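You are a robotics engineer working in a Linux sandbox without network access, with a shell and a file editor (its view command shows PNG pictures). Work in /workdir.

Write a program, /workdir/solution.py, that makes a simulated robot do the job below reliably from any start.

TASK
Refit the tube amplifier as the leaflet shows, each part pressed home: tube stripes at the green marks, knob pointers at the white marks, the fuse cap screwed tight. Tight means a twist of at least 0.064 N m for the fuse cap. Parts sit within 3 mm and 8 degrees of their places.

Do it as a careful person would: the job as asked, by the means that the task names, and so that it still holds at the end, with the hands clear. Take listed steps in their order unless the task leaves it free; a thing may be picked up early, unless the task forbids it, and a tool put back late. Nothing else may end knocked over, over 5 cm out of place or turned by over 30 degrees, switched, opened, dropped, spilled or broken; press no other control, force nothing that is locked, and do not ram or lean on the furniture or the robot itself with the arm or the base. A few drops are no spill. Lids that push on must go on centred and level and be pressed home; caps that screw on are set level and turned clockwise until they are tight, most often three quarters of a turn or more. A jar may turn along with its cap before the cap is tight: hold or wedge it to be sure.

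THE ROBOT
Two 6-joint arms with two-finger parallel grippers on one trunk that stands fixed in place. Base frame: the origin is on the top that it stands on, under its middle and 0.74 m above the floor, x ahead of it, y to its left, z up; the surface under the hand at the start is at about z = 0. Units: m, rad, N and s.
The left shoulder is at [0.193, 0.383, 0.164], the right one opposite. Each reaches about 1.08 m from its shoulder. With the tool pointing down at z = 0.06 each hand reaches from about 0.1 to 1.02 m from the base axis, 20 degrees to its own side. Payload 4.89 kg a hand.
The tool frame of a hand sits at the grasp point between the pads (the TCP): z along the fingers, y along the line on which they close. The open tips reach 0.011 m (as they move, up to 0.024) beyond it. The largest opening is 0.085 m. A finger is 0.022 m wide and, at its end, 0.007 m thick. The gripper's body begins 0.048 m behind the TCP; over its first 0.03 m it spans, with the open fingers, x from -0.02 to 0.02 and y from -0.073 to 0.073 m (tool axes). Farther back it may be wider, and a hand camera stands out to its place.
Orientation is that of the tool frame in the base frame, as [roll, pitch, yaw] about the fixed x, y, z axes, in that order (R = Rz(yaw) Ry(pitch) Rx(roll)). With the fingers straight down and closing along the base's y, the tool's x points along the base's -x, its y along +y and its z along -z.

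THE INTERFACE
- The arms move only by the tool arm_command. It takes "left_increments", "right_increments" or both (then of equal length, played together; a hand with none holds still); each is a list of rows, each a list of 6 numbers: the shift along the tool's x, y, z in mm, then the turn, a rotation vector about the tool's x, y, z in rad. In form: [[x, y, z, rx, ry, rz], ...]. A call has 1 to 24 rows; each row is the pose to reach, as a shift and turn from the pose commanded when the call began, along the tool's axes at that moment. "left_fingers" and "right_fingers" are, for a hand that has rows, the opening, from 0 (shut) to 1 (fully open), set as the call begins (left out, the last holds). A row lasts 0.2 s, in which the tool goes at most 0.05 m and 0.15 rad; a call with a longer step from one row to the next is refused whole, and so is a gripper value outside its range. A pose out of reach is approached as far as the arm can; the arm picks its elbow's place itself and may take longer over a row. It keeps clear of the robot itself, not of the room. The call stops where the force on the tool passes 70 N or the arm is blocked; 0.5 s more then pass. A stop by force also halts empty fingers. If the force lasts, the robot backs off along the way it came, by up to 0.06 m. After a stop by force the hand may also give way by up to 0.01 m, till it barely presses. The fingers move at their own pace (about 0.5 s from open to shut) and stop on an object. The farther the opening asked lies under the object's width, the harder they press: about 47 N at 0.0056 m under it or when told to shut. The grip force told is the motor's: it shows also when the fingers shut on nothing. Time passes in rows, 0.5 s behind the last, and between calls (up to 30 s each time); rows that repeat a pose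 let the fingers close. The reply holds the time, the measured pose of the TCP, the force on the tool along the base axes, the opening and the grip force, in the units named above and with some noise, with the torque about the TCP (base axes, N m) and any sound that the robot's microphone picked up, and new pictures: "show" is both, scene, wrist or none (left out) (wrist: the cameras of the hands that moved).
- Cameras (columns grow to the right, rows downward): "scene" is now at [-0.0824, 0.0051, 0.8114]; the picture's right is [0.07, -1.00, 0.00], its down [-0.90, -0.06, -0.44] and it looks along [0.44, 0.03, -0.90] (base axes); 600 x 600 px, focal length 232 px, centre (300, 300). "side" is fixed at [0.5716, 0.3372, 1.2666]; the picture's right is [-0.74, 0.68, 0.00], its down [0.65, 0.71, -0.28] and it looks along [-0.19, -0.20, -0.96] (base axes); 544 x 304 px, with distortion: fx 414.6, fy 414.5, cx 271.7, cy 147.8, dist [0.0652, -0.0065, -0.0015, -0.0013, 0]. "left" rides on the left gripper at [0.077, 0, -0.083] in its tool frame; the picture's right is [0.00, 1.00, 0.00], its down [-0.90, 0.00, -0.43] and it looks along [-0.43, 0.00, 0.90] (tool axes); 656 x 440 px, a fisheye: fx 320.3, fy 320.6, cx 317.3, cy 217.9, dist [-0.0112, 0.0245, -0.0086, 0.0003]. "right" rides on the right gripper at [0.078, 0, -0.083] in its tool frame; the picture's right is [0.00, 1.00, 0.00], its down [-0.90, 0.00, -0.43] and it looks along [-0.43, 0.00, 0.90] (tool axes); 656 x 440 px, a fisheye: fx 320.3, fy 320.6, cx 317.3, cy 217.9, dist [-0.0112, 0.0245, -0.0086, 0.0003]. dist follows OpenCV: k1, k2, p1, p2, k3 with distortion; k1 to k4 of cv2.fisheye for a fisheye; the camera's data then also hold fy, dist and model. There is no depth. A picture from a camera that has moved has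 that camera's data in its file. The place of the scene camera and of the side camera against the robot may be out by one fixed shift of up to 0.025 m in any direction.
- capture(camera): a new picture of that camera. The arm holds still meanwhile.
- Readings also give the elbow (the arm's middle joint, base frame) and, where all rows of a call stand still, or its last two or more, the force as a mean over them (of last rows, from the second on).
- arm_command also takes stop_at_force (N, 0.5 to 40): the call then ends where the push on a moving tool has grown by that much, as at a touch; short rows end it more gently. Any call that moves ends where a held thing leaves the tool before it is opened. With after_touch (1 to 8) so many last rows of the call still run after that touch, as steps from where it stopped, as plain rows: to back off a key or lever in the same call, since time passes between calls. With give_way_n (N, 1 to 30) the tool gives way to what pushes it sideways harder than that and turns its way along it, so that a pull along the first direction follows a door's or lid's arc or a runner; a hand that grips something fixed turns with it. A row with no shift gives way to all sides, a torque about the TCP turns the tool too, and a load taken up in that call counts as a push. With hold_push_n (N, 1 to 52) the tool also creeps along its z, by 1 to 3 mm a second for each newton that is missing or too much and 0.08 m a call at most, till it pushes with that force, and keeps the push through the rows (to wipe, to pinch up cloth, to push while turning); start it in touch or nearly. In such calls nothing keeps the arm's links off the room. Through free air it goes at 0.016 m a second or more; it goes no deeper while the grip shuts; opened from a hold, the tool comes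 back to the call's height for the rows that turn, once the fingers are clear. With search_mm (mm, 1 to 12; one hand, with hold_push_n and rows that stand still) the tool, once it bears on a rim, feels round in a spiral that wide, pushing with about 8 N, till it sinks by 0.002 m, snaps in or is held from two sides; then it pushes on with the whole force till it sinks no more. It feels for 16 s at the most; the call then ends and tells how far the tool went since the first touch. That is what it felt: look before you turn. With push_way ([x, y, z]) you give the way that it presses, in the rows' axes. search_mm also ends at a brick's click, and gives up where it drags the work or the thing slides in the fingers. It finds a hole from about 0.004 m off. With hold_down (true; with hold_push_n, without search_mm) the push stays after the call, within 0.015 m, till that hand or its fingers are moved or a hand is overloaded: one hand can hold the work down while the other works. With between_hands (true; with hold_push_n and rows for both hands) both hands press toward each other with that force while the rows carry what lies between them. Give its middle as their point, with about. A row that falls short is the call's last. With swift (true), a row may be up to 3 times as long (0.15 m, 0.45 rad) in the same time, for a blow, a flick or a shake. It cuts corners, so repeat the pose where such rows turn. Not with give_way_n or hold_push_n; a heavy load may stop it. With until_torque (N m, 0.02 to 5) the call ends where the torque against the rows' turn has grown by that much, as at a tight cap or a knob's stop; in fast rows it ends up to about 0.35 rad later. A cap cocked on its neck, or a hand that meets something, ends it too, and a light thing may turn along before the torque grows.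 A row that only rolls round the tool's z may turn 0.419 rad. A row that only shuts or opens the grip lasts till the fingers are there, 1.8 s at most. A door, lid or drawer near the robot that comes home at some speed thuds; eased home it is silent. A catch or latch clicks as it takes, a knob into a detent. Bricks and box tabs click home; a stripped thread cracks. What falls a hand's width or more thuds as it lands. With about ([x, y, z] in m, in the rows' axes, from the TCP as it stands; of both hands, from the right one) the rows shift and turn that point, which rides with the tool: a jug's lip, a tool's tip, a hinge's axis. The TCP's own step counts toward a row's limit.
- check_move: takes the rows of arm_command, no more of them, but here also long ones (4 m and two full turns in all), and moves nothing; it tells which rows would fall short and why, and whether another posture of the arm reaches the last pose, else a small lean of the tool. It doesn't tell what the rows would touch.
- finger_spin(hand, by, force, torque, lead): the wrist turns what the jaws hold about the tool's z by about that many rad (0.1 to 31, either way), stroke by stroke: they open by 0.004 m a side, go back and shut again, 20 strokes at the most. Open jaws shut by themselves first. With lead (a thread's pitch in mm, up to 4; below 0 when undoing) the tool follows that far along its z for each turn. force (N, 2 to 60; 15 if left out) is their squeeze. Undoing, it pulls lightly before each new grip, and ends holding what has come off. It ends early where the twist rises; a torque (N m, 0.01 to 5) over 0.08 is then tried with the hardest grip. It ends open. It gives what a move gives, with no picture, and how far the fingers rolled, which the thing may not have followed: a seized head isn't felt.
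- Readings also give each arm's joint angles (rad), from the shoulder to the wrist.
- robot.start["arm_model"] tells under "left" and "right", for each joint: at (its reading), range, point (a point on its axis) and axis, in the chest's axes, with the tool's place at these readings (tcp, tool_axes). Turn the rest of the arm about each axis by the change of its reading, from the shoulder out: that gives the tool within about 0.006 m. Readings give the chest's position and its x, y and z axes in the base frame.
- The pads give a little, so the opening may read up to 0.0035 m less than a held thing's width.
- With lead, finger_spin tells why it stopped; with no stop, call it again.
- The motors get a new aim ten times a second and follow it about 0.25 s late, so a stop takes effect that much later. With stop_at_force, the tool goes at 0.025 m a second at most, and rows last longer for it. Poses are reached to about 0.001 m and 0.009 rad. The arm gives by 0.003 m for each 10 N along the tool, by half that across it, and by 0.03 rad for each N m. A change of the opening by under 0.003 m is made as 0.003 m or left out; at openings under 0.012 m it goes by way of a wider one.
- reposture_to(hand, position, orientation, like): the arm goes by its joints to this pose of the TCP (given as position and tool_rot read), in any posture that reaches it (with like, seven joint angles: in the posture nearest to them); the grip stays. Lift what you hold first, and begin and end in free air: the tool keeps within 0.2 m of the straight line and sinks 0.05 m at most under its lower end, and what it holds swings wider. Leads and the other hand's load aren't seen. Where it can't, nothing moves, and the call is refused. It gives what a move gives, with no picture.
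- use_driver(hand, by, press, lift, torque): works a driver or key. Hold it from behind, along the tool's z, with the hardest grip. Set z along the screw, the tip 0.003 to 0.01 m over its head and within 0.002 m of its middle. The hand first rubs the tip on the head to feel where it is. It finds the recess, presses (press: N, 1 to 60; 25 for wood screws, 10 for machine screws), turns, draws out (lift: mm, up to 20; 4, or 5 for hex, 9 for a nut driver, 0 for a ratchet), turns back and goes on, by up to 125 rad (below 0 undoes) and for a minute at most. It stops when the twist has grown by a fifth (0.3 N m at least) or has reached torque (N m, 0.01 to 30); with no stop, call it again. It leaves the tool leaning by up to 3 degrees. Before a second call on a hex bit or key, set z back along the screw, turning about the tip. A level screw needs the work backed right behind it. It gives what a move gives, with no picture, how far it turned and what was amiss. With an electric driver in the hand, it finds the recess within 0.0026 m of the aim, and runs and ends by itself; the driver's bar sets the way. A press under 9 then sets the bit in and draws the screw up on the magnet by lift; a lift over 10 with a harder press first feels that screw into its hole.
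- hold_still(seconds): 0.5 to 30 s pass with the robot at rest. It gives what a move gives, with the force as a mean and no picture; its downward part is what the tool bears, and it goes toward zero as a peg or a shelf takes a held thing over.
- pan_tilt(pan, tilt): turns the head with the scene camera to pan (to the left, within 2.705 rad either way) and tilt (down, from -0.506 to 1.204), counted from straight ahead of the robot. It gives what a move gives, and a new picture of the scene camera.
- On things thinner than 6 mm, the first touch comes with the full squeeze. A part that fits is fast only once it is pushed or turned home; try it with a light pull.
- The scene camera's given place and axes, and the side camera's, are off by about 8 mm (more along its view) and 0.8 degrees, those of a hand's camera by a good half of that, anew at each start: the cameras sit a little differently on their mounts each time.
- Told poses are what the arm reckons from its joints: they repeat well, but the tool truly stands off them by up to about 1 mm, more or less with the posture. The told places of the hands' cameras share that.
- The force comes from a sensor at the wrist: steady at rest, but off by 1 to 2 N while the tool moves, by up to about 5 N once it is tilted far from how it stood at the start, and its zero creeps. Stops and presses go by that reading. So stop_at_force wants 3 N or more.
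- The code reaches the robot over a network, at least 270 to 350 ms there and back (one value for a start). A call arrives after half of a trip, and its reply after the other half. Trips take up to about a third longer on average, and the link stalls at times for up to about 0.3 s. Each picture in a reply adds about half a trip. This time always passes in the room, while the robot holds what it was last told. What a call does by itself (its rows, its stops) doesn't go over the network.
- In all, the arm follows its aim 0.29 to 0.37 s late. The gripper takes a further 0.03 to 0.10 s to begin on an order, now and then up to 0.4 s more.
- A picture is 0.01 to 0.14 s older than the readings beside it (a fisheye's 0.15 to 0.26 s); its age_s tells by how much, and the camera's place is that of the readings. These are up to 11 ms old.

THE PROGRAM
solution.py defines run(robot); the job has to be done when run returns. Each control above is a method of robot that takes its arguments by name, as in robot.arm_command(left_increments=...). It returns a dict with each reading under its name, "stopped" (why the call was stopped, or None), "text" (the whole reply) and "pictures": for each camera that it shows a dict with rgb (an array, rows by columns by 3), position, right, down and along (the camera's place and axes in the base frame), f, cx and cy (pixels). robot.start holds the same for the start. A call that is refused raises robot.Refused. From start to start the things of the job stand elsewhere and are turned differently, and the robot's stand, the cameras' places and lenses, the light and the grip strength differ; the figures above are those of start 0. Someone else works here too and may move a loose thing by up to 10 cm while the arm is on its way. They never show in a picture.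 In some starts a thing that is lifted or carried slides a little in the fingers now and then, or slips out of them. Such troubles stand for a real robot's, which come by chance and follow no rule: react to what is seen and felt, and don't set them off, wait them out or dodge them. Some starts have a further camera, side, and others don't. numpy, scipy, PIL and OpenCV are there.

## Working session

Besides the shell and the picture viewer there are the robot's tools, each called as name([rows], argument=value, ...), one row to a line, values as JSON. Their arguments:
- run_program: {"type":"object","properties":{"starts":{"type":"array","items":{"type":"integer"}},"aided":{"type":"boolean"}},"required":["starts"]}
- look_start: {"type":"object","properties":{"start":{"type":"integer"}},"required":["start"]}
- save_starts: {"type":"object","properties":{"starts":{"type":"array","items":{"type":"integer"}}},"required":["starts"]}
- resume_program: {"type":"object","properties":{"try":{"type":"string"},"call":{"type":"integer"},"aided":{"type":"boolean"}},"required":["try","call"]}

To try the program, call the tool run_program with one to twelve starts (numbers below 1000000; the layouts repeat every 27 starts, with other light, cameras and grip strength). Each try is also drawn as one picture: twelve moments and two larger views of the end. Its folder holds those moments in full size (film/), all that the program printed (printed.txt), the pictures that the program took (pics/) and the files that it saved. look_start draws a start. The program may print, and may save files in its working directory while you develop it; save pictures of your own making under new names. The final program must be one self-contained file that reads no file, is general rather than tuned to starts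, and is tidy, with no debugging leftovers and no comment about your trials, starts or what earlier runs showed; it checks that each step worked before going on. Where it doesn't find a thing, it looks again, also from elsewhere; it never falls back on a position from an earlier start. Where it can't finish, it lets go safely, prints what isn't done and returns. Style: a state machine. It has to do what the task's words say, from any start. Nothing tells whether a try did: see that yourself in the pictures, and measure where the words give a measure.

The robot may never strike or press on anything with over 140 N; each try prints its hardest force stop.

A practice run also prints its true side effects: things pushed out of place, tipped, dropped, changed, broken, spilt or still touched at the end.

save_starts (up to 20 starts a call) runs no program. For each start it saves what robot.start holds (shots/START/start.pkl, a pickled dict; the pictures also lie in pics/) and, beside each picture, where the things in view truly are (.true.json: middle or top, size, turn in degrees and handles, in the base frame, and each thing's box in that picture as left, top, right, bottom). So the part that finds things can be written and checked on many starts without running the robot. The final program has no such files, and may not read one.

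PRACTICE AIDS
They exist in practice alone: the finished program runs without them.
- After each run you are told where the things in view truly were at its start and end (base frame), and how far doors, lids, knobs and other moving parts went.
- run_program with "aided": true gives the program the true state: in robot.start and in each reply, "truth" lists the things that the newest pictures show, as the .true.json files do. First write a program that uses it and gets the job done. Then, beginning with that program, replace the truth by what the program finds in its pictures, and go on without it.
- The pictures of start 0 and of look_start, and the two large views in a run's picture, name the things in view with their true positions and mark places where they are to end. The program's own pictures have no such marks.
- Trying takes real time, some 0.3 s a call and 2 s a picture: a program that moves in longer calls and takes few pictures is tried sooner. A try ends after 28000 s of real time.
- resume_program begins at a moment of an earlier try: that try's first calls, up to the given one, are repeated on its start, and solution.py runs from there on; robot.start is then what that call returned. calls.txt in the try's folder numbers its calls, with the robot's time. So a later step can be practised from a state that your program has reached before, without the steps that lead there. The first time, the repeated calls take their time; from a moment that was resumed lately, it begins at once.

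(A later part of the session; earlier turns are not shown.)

```bash
cd /workdir; ls; wc -l src/*; cat dev/build.sh
```

```text
__pycache__
bak
dev
pics
runs
shots
solution.py
src
start0
v
   154 src/a_geometry.py
   166 src/b_solids.py
   127 src/c_parts.py
   149 src/d_camera.py
   116 src/e_amp.py
   367 src/f_fit.py
   116 src/g_find.py
   156 src/h_bench.py
   101 src/i_room.py
   324 src/j_plan.py
   150 src/k_arms.py
   501 src/l_job.py
  2427 total
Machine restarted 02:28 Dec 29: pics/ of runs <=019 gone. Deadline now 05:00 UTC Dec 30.
Run 020 (aided 41,42,47,50,52,53,35,37): 7 done; 53: amp moved 3cm/7deg by something, knobs not fitted.
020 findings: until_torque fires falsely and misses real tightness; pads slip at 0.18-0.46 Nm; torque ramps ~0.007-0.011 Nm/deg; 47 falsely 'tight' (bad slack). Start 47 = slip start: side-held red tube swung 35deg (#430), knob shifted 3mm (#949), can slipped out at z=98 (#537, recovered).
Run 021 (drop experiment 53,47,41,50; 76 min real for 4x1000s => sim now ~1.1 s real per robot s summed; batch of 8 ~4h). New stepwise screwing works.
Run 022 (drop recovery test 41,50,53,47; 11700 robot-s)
#!/bin/bash
# build.sh [final | extra python lines for the wrapper]
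cd /workdir
if [ "$1" = final ]; then cat src/*.py > solution.py; else (cat src/*.py dev/hook.py; echo "$1") > solution.py; fi
python -c "import ast;ast.parse(open('solution.py').read())"; python -m pyflakes solution.py 2>/dev/null | head; wc -l solution.py
```

```bash
cd /workdir; cat src/l_job.py
```

```text
# ---------------------------------------------------------------- the job

# Where the right hand looks from in a survey, as TCP, heading in degrees and tilt; the left hand mirrors them.
# The first ones lie over the amplifier and serve to calibrate the camera.
SURVEY_VIEWS = [((0.36, -0.01, 0.26), 0, 0.2), ((0.5, -0.02, 0.36), 0, 0.0), ((0.45, -0.03, 0.33), 170, 0.1), ((0.36, 0.1, 0.29), 90, 0.15),
                ((0.35, -0.15, 0.3), 90, 0.15), ((0.26, -0.14, 0.3), 0, 0.15), ((0.12, 0.18, 0.28), 0, 0.1), ((0.2, -0.17, 0.3), 160, 0.15),
                ((0.36, -0.42, 0.32), 90, 0.2), ((0.52, -0.32, 0.33), 0, 0.1), ((0.31, -0.34, 0.32), 0, 0.2), ((0.4, -0.5, 0.32), -60, 0.2)]
CALIBRATION_VIEWS = 6
HOVER_Z = {**{kind: z + 0.012 for kind, z in MOUTH_Z.items()}, "shield can": 0.14, "fuse cap": 0.1}
# The push under which a part finds into its seat, how deep it then is at least, and the pushes that take it home.
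LEAD_IN = {**dict.fromkeys(SEATS, 14), "capacitor": 25, "fuse": 6, "fuse cap": 6}
ENTERED = {**dict.fromkeys(SEATS, 4 * MM), "fuse cap": 3 * MM}
GRIP_PUSHES, TOP_PUSHES = {**dict.fromkeys(SEATS, (25, 35)), "knob": (24,), "fuse": ()}, (38, 52)
# What is tried after one, two and three failures at a seat: a shift along the camera's heading, and a turn.
TRIMS = [(0.0, 0.0), (0.0, 0.0), (1.2 * MM, 0.07), (-1.2 * MM, -0.07)]
CERTAIN = 0.3
TIGHT_TWIST, LEAST_TURN, MOST_TURN = 0.1, 4.5, 25.0
FAILURES_PER_PICK, STEPS_PER_PART = 5, 150


class State(Enum):
    SURVEY = auto()
    CHOOSE = auto()
    INSPECT = auto()
    NUDGE = auto()
    PICK = auto()
    ASSESS = auto()
    PASS_OVER = auto()
    SET_DOWN = auto()
    ALIGN = auto()
    ENTER = auto()
    PRESS = auto()
    TAMP = auto()
    SCREW = auto()
    UNSCREW = auto()
    RELEASE = auto()
    RECOVER = auto()
    FINISH = auto()


class Job:
    """The state machine.  Each state is a method that does one step and returns the next state."""

    def __init__(self, robot):
        self.arms, self.bench = Arms(robot), Bench(None)
        self.planner = Planner(self.bench)
        self.random, self.trails = np.random.default_rng(0), dict.fromkeys(HANDS, ())
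        self.part, self.views, self.angles = None, [], []
        self.surveys = self.steps = self.failures = self.stalls = 0
        self.needs_survey = True

    def run(self):
        state = State.CHOOSE
        while state is not State.FINISH and self.steps < STEPS_PER_PART:
            self.steps += 1
            state = self.step(state)
        self.finish()

    def step(self, state):
        """Do one step.  A fit that breaks down on a poor picture counts as a setback like any other."""
        try:
            return getattr(self, state.name.lower())()
        except (Setback, ValueError) as setback:
            print(f"Setback: {setback}.")
            if isinstance(setback, OutOfReach):
                self.planner.avoid(setback.pose)
            if isinstance(setback, Dropped):
                self.note_fall(setback.kind)
            self.failures += 1
            return State.RECOVER

    @property
    def kind(self):
        """The kind of part that the leaflet asks for next, or None."""
        return next((kind for kind, seats in SEATS.items() if (kind, seats[-1]) not in self.bench.fitted), None)

    @property
    def holder(self):
        return next((hand for hand in HANDS if self.arms.load[hand]), None)

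    # ------------------------------------------------------------ moving about

    def rise(self, hand):
        pose = self.arms.pose(hand)
        lifted = self.planner.lifted(pose, self.arms.load[hand])
        if lifted is not pose and self.arms.line(lifted, 0.02):
            raise Setback(f"the {hand} hand could not rise")

    def cross(self, hand, joints, opening=None):
        """Take an arm to a posture through free air."""
        arms = self.arms
        points = carried_points(max(arms.pose(hand).opening, opening or 0), arms.load[hand])
        surroundings = Obstacles(self.planner.solids() + arms.solids(other(hand)))
        route = find_route(hand, arms.joints(hand), joints, points, surroundings, self.trails[hand], self.random)
        if route is None:
            raise OutOfReach(poses_at(hand, joints)[0])
        self.trails[hand] = route[::-1]
        arms.follow(hand, route, None if arms.load[hand] else opening)

    def rest(self, hand, postures):
        """Take an arm to the first of these postures, unless it is in one of them."""
        if all(np.abs(self.arms.joints(hand) - posture).max() > 0.1 for posture in postures):
            self.rise(hand)
            self.cross(hand, postures[0])

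    def travel(self, goal, *beyond):
        """Take a hand to a pose: up out of the clutter, across and down.  The other arm makes way for it and the poses beyond."""
        if goal.joints is None:
            raise OutOfReach(goal)
        above = self.planner.lifted(goal, self.arms.load[goal.hand])
        self.rise(goal.hand)
        self.rest(other(goal.hand), list(self.planner.clear_rests(above, goal, *beyond)) or REST_POSTURES[-1:])
        self.cross(goal.hand, above.joints, goal.opening)
        if above is not goal and self.arms.probe(goal):
            self.needs_survey = True
            raise OutOfReach(goal, "touched something on its way to")

    # ------------------------------------------------------------ looking

    def look_around(self, hand):
        views = []
        for place, angle, tilt in SURVEY_VIEWS:
            jitter = self.random.uniform(-1, 1, 4) * (0.03, 0.03, 0.01, 0.5) * (self.surveys > 1)
            pose = Pose(hand, (place + jitter[:3]) * MIRROR[hand], facing((np.radians(angle) + jitter[3]) * MIRROR[hand][1], tilt))
            if self.planner.can_reach(self.planner.obstacles(), pose):
                self.travel(pose)
                views.append(self.arms.look(hand))
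        return views

    def calibrate(self, views):
        """Calibrate both cameras on the empty amplifier, and find it."""
        frames = []
        for hand, camera in self.arms.cameras.items():
            camera.mount, frame, count, scatter = calibrate(views[hand][:CALIBRATION_VIEWS], find_amplifier(views[hand][0]))
            if count < 20 or scatter > 0.5:
                raise Setback(f"the {hand} camera did not make out the amplifier")
            for view in views[hand]:
                view.set_mount(camera.mount)
            camera.table_tint = table_tint(views[hand])
            frames.append(frame)
        self.bench.amplifier = Frame(np.mean([frame.origin for frame in frames], 0), np.mean([frame.angle for frame in frames]))

    def find_amplifier_again(self, views, least):
        """Refine the amplifier's frame by at least so many sightings of its landmarks.  If it was moved, go by its deck first."""
        known = self.bench.amplifier
        frame, count = locate(views, known, 6 * MM, known.origin)
        if count < least:
            frame = fit_plate(views, "deck", DECK_CORNERS, known, 0.06, 0.2)[0]
            frame, count = locate(views, frame, 8 * MM, frame.origin)
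        if count >= least:
            self.bench.amplifier = frame

    def lose_track(self):
        """Note that the chosen part is not where it was thought to be."""
        self.bench.loose.remove(self.part)
        self.bench.mistakes.append(self.part)

    def note_fall(self, kind):
        """Note that a part of this kind may now lie anywhere."""
        self.bench.fallen.add(kind)
        self.needs_survey = True

    def sight(self, hand):
        """Look at the chosen part and refine its pose.  Returns whether it is still as it was; if it is gone, look for it nearby."""
        bench, part, view = self.bench, self.part, self.arms.look(hand)
        in_sight = bench.sight_of(part)
        seen = refit(part, [view], 3 * MM, in_sight, part.kind in TWO_ENDED and part.certainty < CERTAIN)
        if part.kind in SHORT:
            seen = fit_posture(seen, [view], in_sight)
        if seen.score < 0.55 * bench.least_score(seen):
            self.lose_track()
            bench.find_flat([view], TableMap([view], 0.015, bench.large_solids()), 2)
            self.needs_survey = bench.missing(part.kind) > 0
            return False
        self.views = (self.views if gap(seen.middle, part.middle) < 3 * MM else []) + [view]
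        if len(self.views) > 1:
            seen = refit(seen, self.views, MM, in_sight)
        self.part = bench.loose[bench.loose.index(part)] = read_details(seen, view, in_sight)
        return self.part.is_on_end == part.is_on_end

    def measure(self, hand, views):
        """Find out how a hand's load sits in its fingers.  Returns the load in the base frame."""
        pose = self.arms.pose(hand)
        part = fit_held(self.arms.carried(hand), pose, views)
        for view in views:
            part = read_details(part, view)
        self.arms.load[hand] = part.relative(pose)
        return part

    # ------------------------------------------------------------ working at a seat

    def placing(self, z):
        """The pose that holds the load over its seat, with its foot at this height."""
        shift, swing = TRIMS[self.stalls % len(TRIMS)]
        foot = self.bench.seat(self.kind, z) + shift * level(self.angles[0])
        return placing(self.holder, self.arms.load[self.holder], foot, self.angles[0] + swing * (self.kind in MARK_HEADING))

    def depth(self):
        """How far the load's foot is below the mouth of its seat."""
        return self.bench.seat(self.kind, MOUTH_Z[self.kind])[2] - self.arms.carried(self.holder).at(0.0)[2]

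    def regrip_cap(self, angle):
        """Take the cap on its holder anew, at this heading.  Returns the twist that the wrist reads while the fingers are open.

        An arm that has given way to a load ends its next move off by as much, so a second move centres the hand."""
        arms, hand = self.arms, self.holder
        cap = standing(self.kind, self.bench.seat(self.kind, 0.0), max(arms.carried(hand).at(0.0)[2], HOME_Z[self.kind]))
        arms.let_go(hand, RELEASE_SPARE)
        for _ in range(2):
            arms.line(top_grip(hand, cap, level(angle)))
        slack = arms.twist(hand, cap.middle)
        arms.grip(hand, cap)
        return slack

    def turn_cap(self, angle):
        """Turn the cap clockwise by this angle under a light push.  Returns the twist that the wrist then reads."""
        arms, hand = self.arms, self.holder
        arms.push(hand, 4, [arms.pose(hand).rolled(share * angle) for share in (0.5, 1.0)])
        return arms.twist(hand, self.bench.seat(self.kind, 0.0))

    def note_fitted(self, hand):
        print(f"A {self.kind} is fitted.")
        self.bench.fitted.append((self.kind, self.bench.next_seat(self.kind)))
        self.steps = 0
        self.planner.avoided.clear()
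        self.rise(hand)

    # ------------------------------------------------------------ the states

    def survey(self):
        """Look over the whole table with both hands, and find the amplifier and the parts."""
        self.surveys += 1
        self.steps += 18
        views = {hand: self.look_around(hand) for hand in HANDS[::-1]}
        if self.bench.amplifier is None:
            self.calibrate(views)
        else:
            self.find_amplifier_again(views["left"] + views["right"], 6)
        self.bench.survey(views["left"] + views["right"])
        self.needs_survey = False
        return State.CHOOSE

    def choose(self):
        """Choose what is in the way on the amplifier, or else the part of the next kind that is easiest to grip."""
        bench = self.bench
        if self.kind is None:
            return State.FINISH
        parts = list(filter(bench.on_amplifier, bench.loose)) or [part for part in bench.loose if part.kind == self.kind]
        if self.needs_survey or not parts:
            return State.SURVEY
        self.part = cheapest([(1.0, part) for part in parts], lambda part: np.clip(self.planner.grip(part, part)[1] - 1, 0, 100))[0]
        return State.INSPECT

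    def inspect(self):
        """Look closely at the chosen part: where it is, where its mark points, and which end is its top."""
        kind, along, self.views = self.part.kind, heading(self.part.axis), []
        if self.part.is_on_end:
            ways = [(0.0, -0.1)] + [(angle, -0.2) for angle in (2.1, -2.1) if kind in TUBES]
        elif kind in TUBES:
            ways = [(along + np.pi / 2, -0.55), (along - np.pi / 2, -0.55)]
        else:
            ways = [(along, -0.3), (along + np.pi, -0.3)]
        for angle, tilt in ways:
            if self.views and (self.part.mark is not None or self.part.certainty > CERTAIN):
                break
            pose = self.planner.viewpoint(self.part, angle, tilt, self.bench.sight_of(self.part))
            if pose is not None:
                self.travel(pose)
                if not self.sight(pose.hand):
                    return State.CHOOSE
        return State.PICK

    def nudge(self):
        """Push a part out of a gap where the fingers have no room, or else clear a neighbour away."""
        bench, part = self.bench, self.part
        push = None if part.is_on_end else self.planner.nudge(part)
        if push is None:
            for neighbour in sorted(bench.loose, key=lambda thing: gap(thing.middle, part.middle)):
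                if neighbour is not part and gap(neighbour.middle, part.middle) < 0.15 and self.planner.grip(neighbour, neighbour)[0]:
                    self.part = neighbour
                    return State.INSPECT
            bench.mistakes.append(part)
            print(f"There is no way to grip the {part.kind}.")
            return State.SURVEY
        first, last, pushed = push
        self.travel(first, last)
        self.arms.line(last, 4 * MM, stop_at_force=6)
        reached = self.arms.pose(first.hand)
        self.arms.line(reached.shifted(6 * MM * unit(first.position - last.position)))
        self.part = bench.loose[bench.loose.index(part)] = replace(pushed, middle=pushed.middle + (reached.position - last.position) * (1, 1, 0))
        return State.INSPECT

    def pick(self):
        """Take a last look from just over the part, grip it and lift it."""
        planned = self.part
        grip = self.planner.grip(planned, planned)[0]
        if grip is None:
            return State.NUDGE
        self.travel(grip.backed(APPROACH), grip)
        if not self.sight(grip.hand):
            return State.CHOOSE
        adjusted = following(grip, planned, self.part)
        if self.part.axis @ planned.axis < 0 or not adjusted.is_near(grip, 5 * MM):
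            return State.PICK
        try:
            self.arms.approach(adjusted)
            self.arms.grip(grip.hand, self.part)
        except Setback:
            self.lose_track()
            self.note_fall(self.part.kind)
            self.planner.avoid(grip)
            raise
        self.bench.loose.remove(self.part)
        self.failures = self.stalls = 0
        self.rise(grip.hand)
        return State.ASSESS

    def assess(self):
        """Decide by how the load sits whether it can go to its seat or has to be gripped anew."""
        hand = self.holder
        if hangs(self.arms.load[hand]):
            self.measure(hand, [self.arms.look(hand)])
        load = self.arms.load[hand]
        if load.kind != self.kind or self.failures >= FAILURES_PER_PICK:
            return State.SET_DOWN
        if not hangs(load):
            return State.PASS_OVER if can_take_over(load) else State.SET_DOWN
        if self.planner.seating(hand, load, self.planner.obstacles()):
            return State.ALIGN
        self.failures += 1
        return State.PASS_OVER if load.kind in SIDE_GRIPS else State.SET_DOWN

    def pass_over(self):
        """Pass the load to the other hand: from a grip at its side to one at its top, or back."""
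        arms, giver, taker = self.arms, self.holder, other(self.holder)
        meeting = self.planner.meeting(giver, arms.load[giver])
        if meeting is None:
            return State.SET_DOWN
        holding, grip = meeting
        if not arms.pose(giver).is_near(holding, 0.01):
            self.travel(holding)
        self.rise(taker)
        self.cross(taker, grip.backed(STAND_OFF).joints, grip.opening)
        expected = arms.carried(giver)
        part = self.measure(giver, [arms.look(giver), arms.look(taker)])
        if part.axis @ expected.axis < 0.98:
            return State.ASSESS
        if hangs(arms.load[giver]):
            grip = side_grip(taker, part, grip.axes[:, 2])
        else:
            grip = self.planner.taking(arms.pose(giver), part, part.marked_side if part.kind in TUBES else grip.axes[:, 0])
            if grip is None:
                return State.SET_DOWN
        self.cross(taker, grip.backed(STAND_OFF).joints, grip.opening)
        arms.approach(grip)
        arms.grip(taker, part)
        arms.let_go(giver, SPARES[0])
        arms.line(arms.pose(giver).backed(STAND_OFF), 0.02)
        return State.ASSESS

    def set_down(self):
        """Put the load where it can be gripped in a better way."""
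        arms, hand = self.arms, self.holder
        setting = self.planner.setting_down(hand, arms.load[hand], arms.pose(hand).position)
        if setting is None:
            raise Setback(f"there is no place for the {arms.load[hand].kind}")
        pose, part = setting
        self.travel(pose.shifted(0.025 * Z), pose)
        arms.line(pose.shifted(-2 * MM * Z), 2 * MM, stop_at_force=5)
        self.bench.loose.append(part)
        self.planner.avoided.clear()
        arms.let_go(hand, SPARES[0])
        arms.line(arms.pose(hand).backed(APPROACH), 0.02)
        return State.CHOOSE

    def align(self):
        """Check where the amplifier stands, hold the load over its seat and measure both in the same picture."""
        arms, bench, hand = self.arms, self.bench, self.holder
        overview = self.planner.overview(hand, arms.load[hand])
        if overview:
            self.travel(overview)
            self.find_amplifier_again([arms.look(hand)], 2)
        self.angles = self.planner.seating(hand, arms.load[hand], self.planner.obstacles())
        if not self.angles:
            return State.ASSESS
        self.travel(self.placing(HOVER_Z[self.kind]), self.placing(RELEASE_Z[self.kind]))
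        view = arms.look(hand)
        bench.amplifier = locate([view], bench.amplifier, 3 * MM, bench.seat(self.kind, 0.0))[0]
        self.measure(hand, [view])
        self.angles = self.planner.seating(hand, arms.load[hand], self.planner.obstacles())
        return State.ENTER if self.angles else State.ASSESS

    def enter(self):
        """Lower the load till it bears on something.  One that touches early has slid down in the fingers."""
        arms, hand, kind = self.arms, self.holder, self.kind
        arms.snaps = 0
        arms.approach(self.placing(HOVER_Z[kind] - 4 * MM))
        if kind == "shield can":
            arms.approach(self.placing(MOUTH_Z[kind] + 8 * MM))
        arms.line(self.placing(RELEASE_Z[kind] - (0 if kind == "fuse" else 2 * MM)), 2 * MM, stop_at_force=5)
        if self.depth() < -MM:
            arms.load[hand].middle += self.depth() * arms.load[hand].axis
        return State.PRESS

    def press(self):
        """Press the load home, feeling for the way in if it rests on the rim."""
        arms, hand, kind = self.arms, self.holder, self.kind
        if self.depth() < ENTERED[kind]:
            arms.push(hand, LEAD_IN[kind])
        if self.depth() < ENTERED[kind] and kind != "capacitor":
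            arms.push(hand, max(LEAD_IN[kind], 8), search_mm=3)
        if self.depth() < ENTERED[kind] and not arms.snaps:
            self.stalls += 1
            raise Setback(f"the {kind} did not go into its seat")
        if kind == "fuse cap":
            return State.SCREW
        return State.RELEASE if arms.press(hand, GRIP_PUSHES[kind]) else State.TAMP

    def tamp(self):
        """Let the part go in its seat, press on its top with shut fingers, and feel whether it is home."""
        arms, hand, kind = self.arms, self.holder, self.kind
        top = self.bench.seat(kind, HOME_Z[kind] + SHAPES[kind].length)
        home = Pose(hand, top, frame_about(-Z, arms.pose(hand).axes[:, 0])).backed(finger_reach(0.0))
        arms.let_go(hand, RELEASE_SPARE)
        arms.line(home.shifted(0.028 * Z), 0.01)
        arms.set_fingers(hand, 0.0)
        arms.line(home.shifted(-6 * MM * Z), 2 * MM, stop_at_force=4)
        snapped = arms.press(hand, (5,) if kind == "fuse" else TOP_PUSHES)
        excess = arms.pose(hand).position[2] - home.position[2]
        arms.line(home.shifted(0.028 * Z), 0.01)
        if snapped or -4 * MM < excess < 2 * MM:
            self.note_fitted(hand)
            return State.CHOOSE
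        if excess > 0:
            self.bench.loose.append(standing(kind, top, HOME_Z[kind] + excess))
        else:
            self.note_fall(kind)
        raise Setback(f"the {kind} is not home")

    def screw(self):
        """Turn the cap clockwise, step by step, till it takes the twist of a tight cap twice in a row.  One that binds too soon is cocked."""
        slacks, turned = [], 0.0
        while turned < MOST_TURN:
            slacks.append(self.regrip_cap(self.angles[0]))
            for step in -np.diff(self.angles):
                turned += step
                if self.turn_cap(step) - np.median(slacks) > TIGHT_TWIST and (twist := self.turn_cap(0.07) - np.median(slacks)) > TIGHT_TWIST:
                    print(f"The fuse cap takes a twist of {twist:.2f} N m after {np.degrees(turned):.0f} degrees.")
                    return State.RELEASE if turned > LEAST_TURN else State.UNSCREW
        return State.UNSCREW

    def unscrew(self):
        """Undo the cap till a light pull lifts it off.  If it stays fast, let it go and stop."""
        arms, hand = self.arms, self.holder
        for _ in range(int(MOST_TURN / np.ptp(self.angles))):
            if not arms.line(arms.pose(hand).shifted(0.015 * Z), 2 * MM, stop_at_force=4):
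                raise Setback("the fuse cap did not take the thread")
            self.regrip_cap(self.angles[-1])
            for step in np.diff(self.angles):
                self.turn_cap(step)
        arms.let_go(hand, RELEASE_SPARE)
        return State.FINISH

    def release(self):
        """Let the fitted part go and lift the hand clear of it."""
        hand = self.holder
        self.arms.let_go(hand, RELEASE_SPARE)
        self.note_fitted(hand)
        return State.CHOOSE

    def recover(self):
        """Get the hands clear after a setback, and go on from what they hold."""
        arms = self.arms
        for hand in HANDS:
            pose = arms.pose(hand)
            surroundings = Obstacles(self.planner.solids() + arms.solids(other(hand)))
            if not arms.load[hand] and surroundings.room(pose.points(20), 0.02) < 0.015 and pose.backed(APPROACH).joints is not None:
                arms.line(pose.backed(APPROACH), 0.02)
        if self.holder:
            self.rise(self.holder)
            return State.ASSESS
        return State.CHOOSE

    def finish(self):
        """Put down what is still held, take both arms away, and say what is not done."""
        for _ in range(3):
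            if self.holder:
                self.step(State.SET_DOWN)
        for hand in HANDS:
            try:
                self.rest(hand, REST_POSTURES)
            except Setback as setback:
                print(f"Setback: {setback}.")
        left = [kind for kind, seats in SEATS.items() for seat in seats if (kind, seat) not in self.bench.fitted]
        print(f"Not fitted: {', '.join(left)}." if left else "The amplifier is refitted.")


def run(robot):
    Job(robot).run()
```

```bash
cd /workdir; cat src/a_geometry.py src/i_room.py
```

```text
"""Refit the tube amplifier in the order of its leaflet.

The hand cameras are calibrated on the amplifier's sockets and survey the table.  A state machine then
takes each part in turn: it looks at it from close by, grips it, passes a lying part to the other hand
so that it hangs upright, measures how it sits in the fingers, presses it home and checks the result.
All lengths are in metres and all angles in radians, in the base frame unless said otherwise.
"""
from dataclasses import dataclass, field, replace
from enum import Enum, auto
from functools import cached_property, lru_cache
from itertools import product

import cv2
import numpy as np
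from scipy import ndimage
from scipy.optimize import least_squares
from scipy.spatial.transform import Rotation

MM = 0.001
X, Y, Z = np.eye(3)
DOWN = np.diag([-1.0, 1.0, -1.0])
HANDS = ("left", "right")


# ---------------------------------------------------------------- geometry

def turn(axis, angle):
    return Rotation.from_rotvec(np.asarray(axis) * angle).as_matrix()


def rotvec(matrix):
    return Rotation.from_matrix(matrix).as_rotvec()


def unit(vector):
    return vector / np.linalg.norm(vector, axis=-1, keepdims=True)


def wrap(angle):
    return (angle + np.pi) % (2 * np.pi) - np.pi


def level(angle):
    """The level unit vector(s) with this heading."""
    return np.stack([np.cos(angle), np.sin(angle), np.zeros_like(angle)], -1)


def heading(vector):
    return np.arctan2(vector[..., 1], vector[..., 0])


def elevation(vector):
    return np.arctan2(vector[2], np.hypot(vector[0], vector[1]))


def rising(angle, rise):
    """The unit vector(s) with this heading and elevation."""
    return level(angle) * np.cos(rise)[..., None] + Z * np.sin(rise)[..., None]


def at_height(point, z):
    return np.array([point[0], point[1], z])


def gap(a, b):
    """The distance of two points, seen from above."""
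    return np.hypot(a[0] - b[0], a[1] - b[1])


def facing(angle, tilt=0.0):
    """Fingers down and the camera looking toward this heading; a positive tilt makes it look steeper."""
    return turn(Z, angle) @ turn(Y, tilt) @ DOWN


def frame_about(axis, toward=X):
    """Axes whose z is this axis and whose x leans toward the given direction."""
    z = unit(axis)
    y = unit(np.cross(z, toward + 1e-4 * Y))
    return np.stack([np.cross(y, z), y, z], -1)


def grid(middle, across, along, half_across, half_along, step):
    """The points of a plane, one per pixel: columns run across, rows along."""
    a = np.arange(-round(half_across / step), round(half_across / step) + 1) * step
    b = np.arange(-round(half_along / step), round(half_along / step) + 1) * step
    return middle + a[None, :, None] * across + b[:, None, None] * along


def peak(values):
    """The index of the largest value, refined by a parabola along each axis, and that value."""
    index = np.array(np.unravel_index(np.argmax(values), values.shape))
    fine = index.astype(float)
    top = values[tuple(index)]
    for axis, step in enumerate(np.eye(values.ndim, dtype=int)):
        if 0 < index[axis] < values.shape[axis] - 1:
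            before, after = values[tuple(index - step)], values[tuple(index + step)]
            fine[axis] += 0.5 * (before - after) / min(before - 2 * top + after, -1e-12)
    return fine, float(top)


# ---------------------------------------------------------------- the arms

SHOULDER = np.array([0.06, -0.42, 0.164])
UPPER_ARM, FOREARM, WRIST_SIDE, WRIST_LINK, WRIST_TO_TCP = 0.425, 0.392, 0.134, 0.1, 0.242
JOINT_RANGE = np.array([[-2.9, 2.9], [-1.6, 1.9], [0.25, 2.72], [-1.1, 4.7], [0.35, 2.79], [-3.02, 3.02]])
MIRROR = {"right": np.array([1.0, 1.0, 1.0]), "left": np.array([1.0, -1.0, 1.0])}


def other(hand):
    return "left" if hand == "right" else "right"


def forward(hand, joints):
    """For rows of joint angles: the TCPs, the tool axes and the links as (start, end, radius)."""
    q = np.atleast_2d(joints).T[:, :, None]
    out, side = level(q[0, :, 0]), level(q[0, :, 0] + np.pi / 2)
    elbow = SHOULDER + UPPER_ARM * (np.sin(q[1]) * out + np.cos(q[1]) * Z)
    wrist = elbow + FOREARM * (np.sin(q[1] + q[2]) * out + np.cos(q[1] + q[2]) * Z)
    pitch = q[1] + q[2] - q[3]
    link = np.cos(pitch) * out - np.sin(pitch) * Z
    z = np.cos(q[4]) * side - np.sin(q[4]) * (np.cos(pitch) * Z + np.sin(pitch) * out)
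    x = -np.cos(q[5]) * link - np.sin(q[5]) * np.cross(z, link)
    bend = wrist + WRIST_SIDE * side
    last = bend + WRIST_LINK * link
    lump = SHOULDER + 0.138 * side
    links = [(lump, elbow + 0.138 * side, 0.058), (elbow + 0.14 * side, elbow, 0.062), (elbow, wrist, 0.046),
             (wrist, bend, 0.046), (bend - 0.015 * link, last, 0.046), (last - 0.015 * z, last + 0.125 * z, 0.044),
             (SHOULDER + 0 * side, lump, 0.068), (SHOULDER + 0 * side, SHOULDER - 0.15 * Z + 0 * side, 0.07)]
    m = MIRROR[hand]
    axes = np.stack([x, np.cross(z, x), z], -1) * np.outer(m, m)
    return (last + WRIST_TO_TCP * z) * m, axes, [(a * m, b * m, r) for a, b, r in links]


def inverse(hand, position, axes):
    """The joint angles, elbow up, that give this tool pose, or None."""
    m = MIRROR[hand]
    x, _, z = (axes * np.outer(m, m)).T
    last = position * m - WRIST_TO_TCP * z - SHOULDER
    distance = np.hypot(last[0], last[1])
    if distance < WRIST_SIDE + 0.02:
        return None
    pan = heading(last) - np.arcsin(WRIST_SIDE / distance)
    out, side = level(pan), level(pan + np.pi / 2)
    pitch = np.arctan2(-z @ out, -z[2])
    link = np.cos(pitch) * out - np.sin(pitch) * Z
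    wrist = last - WRIST_LINK * link
    cosine = ((wrist @ out) ** 2 + wrist[2] ** 2 - UPPER_ARM ** 2 - FOREARM ** 2) / (2 * UPPER_ARM * FOREARM)
    if abs(cosine) > 1:
        return None
    elbow = np.arccos(cosine)
    lift = np.arctan2(wrist @ out, wrist[2]) - np.arctan2(FOREARM * np.sin(elbow), UPPER_ARM + FOREARM * cosine)
    joints = np.array([pan, lift, elbow, lift + elbow - pitch, np.arccos(np.clip(z @ side, -1, 1)),
                       np.arctan2(-x @ np.cross(z, link), -x @ link)])
    return joints if np.all((joints >= JOINT_RANGE[:, 0]) & (joints <= JOINT_RANGE[:, 1])) else None


# ---------------------------------------------------------------- room to move

REST_POSTURES = [np.array([pan, lift, elbow, lift + elbow, np.pi / 2, 0.0])
                 for pan, lift, elbow in ((-0.9, -0.25, 1.65), (-1.7, -0.1, 1.5), (-2.8, 0.15, 1.35))]
TRAVEL_MARGIN, LINK_MARGIN, SELF_MARGIN = 0.022, 0.008, 0.03


class Obstacles:
    def __init__(self, solids):
        self.solids = solids
        skins = [solid.skin() for solid in solids]
        self.low = np.array([skin.min(0) for skin in skins]) - 2 * MM
        self.high = np.array([skin.max(0) for skin in skins]) + 2 * MM

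    def distances(self, points, enough):
        """How far each point is from the nearest solid, or enough if it is farther."""
        flat = points.reshape(-1, 3).T.copy()
        distances = np.full(flat.shape[1], float(enough))
        low, high = self.low - enough, self.high + enough
        for k in np.flatnonzero(((flat.min(1) < high) & (flat.max(1) > low)).all(1)):
            near = ((flat > low[k, :, None]) & (flat < high[k, :, None])).all(0)
            if near.any():
                distances[near] = np.minimum(distances[near], self.solids[k].distance(flat.T[near]))
        return distances.reshape(points.shape[:-1])

    def room(self, points, enough):
        return self.distances(points, enough).min()

    def link_room(self, hand, joints, enough):
        """For rows of joint angles, how near the arm's links above the shoulder come, less their margin."""
        rooms = [self.distances(np.linspace(end, start, count, endpoint=k > 0), enough + radius + LINK_MARGIN).min(0) - radius - LINK_MARGIN
                 for k, ((start, end, radius), count) in enumerate(zip(forward(hand, joints)[2], (7, 4, 10, 4, 4, 4)))]
        return np.min(rooms, 0)


def carried_points(opening, load=None):
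    """Points of the gripper and its load, in tool axes."""
    return np.vstack([hand_points(round(opening / MM), 20)] + [solid.skin(3) for solid in (load.solids() if load else [])])


def self_room(hand, joints):
    """For rows of joint angles, how near the wrist and the gripper come to the arm's own upper arm and shoulder."""
    tcps, axes, links = forward(hand, joints)
    balls = [(hand_points(round(WIDEST / MM), 45) @ axes.transpose(0, 2, 1) + tcps[:, None], 0.0)]
    balls += [(np.linspace(start, end, 4, axis=1), radius) for start, end, radius in links[3:6]]
    room = np.inf
    for (points, thickness), (start, end, radius) in product(balls, (links[0], links[6], links[7])):
        along, offsets = (end - start)[:, None], points - start[:, None]
        share = np.clip((offsets * along).sum(-1, keepdims=True) / (along ** 2).sum(-1, keepdims=True), 0, 1)
        room = np.minimum(room, np.linalg.norm(offsets - share * along, axis=-1).min(1) - radius - thickness)
    return room


def is_usual(hand, joints):
    """Whether a posture keeps the tool low and is the one that the arm takes by itself for that pose."""
    pose = poses_at(hand, joints)[0]
    return pose.position[2] < 0.6 and pose.joints is not None and np.allclose(pose.joints, joints, atol=0.01)


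def sweep(start, end, step):
    """Rows of joint angles on the straight line between two postures."""
    return np.linspace(start, end, int(np.abs((end - start) * (1, 1, 1, 0.6, 0.6, 0.3)).max() / step) + 2)


def find_route(hand, start, goal, points, obstacles, trail, random):
    """Waypoints in joint space that keep the arm and these points of its tool clear, or None.

    It tries straight and raised ways, then the trail that leads back along the way it came, then random detours."""
    def room(joints):
        tcps, axes, _ = forward(hand, joints)
        tool = obstacles.distances(tcps[:, None] + points @ axes.transpose(0, 2, 1), TRAVEL_MARGIN).min(1)
        return np.min([tool, obstacles.link_room(hand, joints, TRAVEL_MARGIN), self_room(hand, joints) + TRAVEL_MARGIN - SELF_MARGIN], 0)

    def is_clear(*waypoints):
        joints = np.vstack([sweep(a, b, 0.04) for a, b in zip(waypoints, waypoints[1:])])
        needed = [end_room - 2 * MM + 0.02 * np.abs(joints - end)[:, :4].max(1) for end, end_room in zip((start, goal), ends)]
        needed = np.minimum(np.minimum(*needed), TRAVEL_MARGIN - 2 * MM)
        return all((room(joints[rows]) >= needed[rows]).all() for rows in (slice(None, None, 5), slice(None)))

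    def raised(joints, z):
        pose = poses_at(hand, joints)[0]
        lifted = pose.shifted(max(z - pose.position[2], 0) * Z).joints
        return joints if lifted is None else lifted

    ends = room(np.array([start, goal]))
    for z in (0.0, 0.16, 0.24, 0.32, 0.4):
        first, last = raised(start, z), raised(goal, z)
        for waypoints in ([start, first, goal], [start, last, goal], [start, first, last, goal]):
            if is_clear(*waypoints):
                return waypoints
    first, last = (next(raised(end, z) for z in (0.32, 0.24, 0.16, 0.0) if not z or is_clear(end, raised(end, z))) for end in (start, goal))
    for count in range(len(trail)):
        if is_clear(start, *trail[:count + 1], last, goal):
            return [start, *trail[:count + 1], last, goal]
    for spread in np.linspace(0.1, 0.9, 200):
        via = np.clip(first + (last - first) * random.random(6) + spread * random.normal(size=6) * (1, 1, 1, 0.5, 0.5, 1), *JOINT_RANGE.T)
        if is_usual(hand, via) and is_clear(via, via) and is_clear(first, via) and is_clear(via, last):
            return [start, first, via, last, goal]
    return None
```

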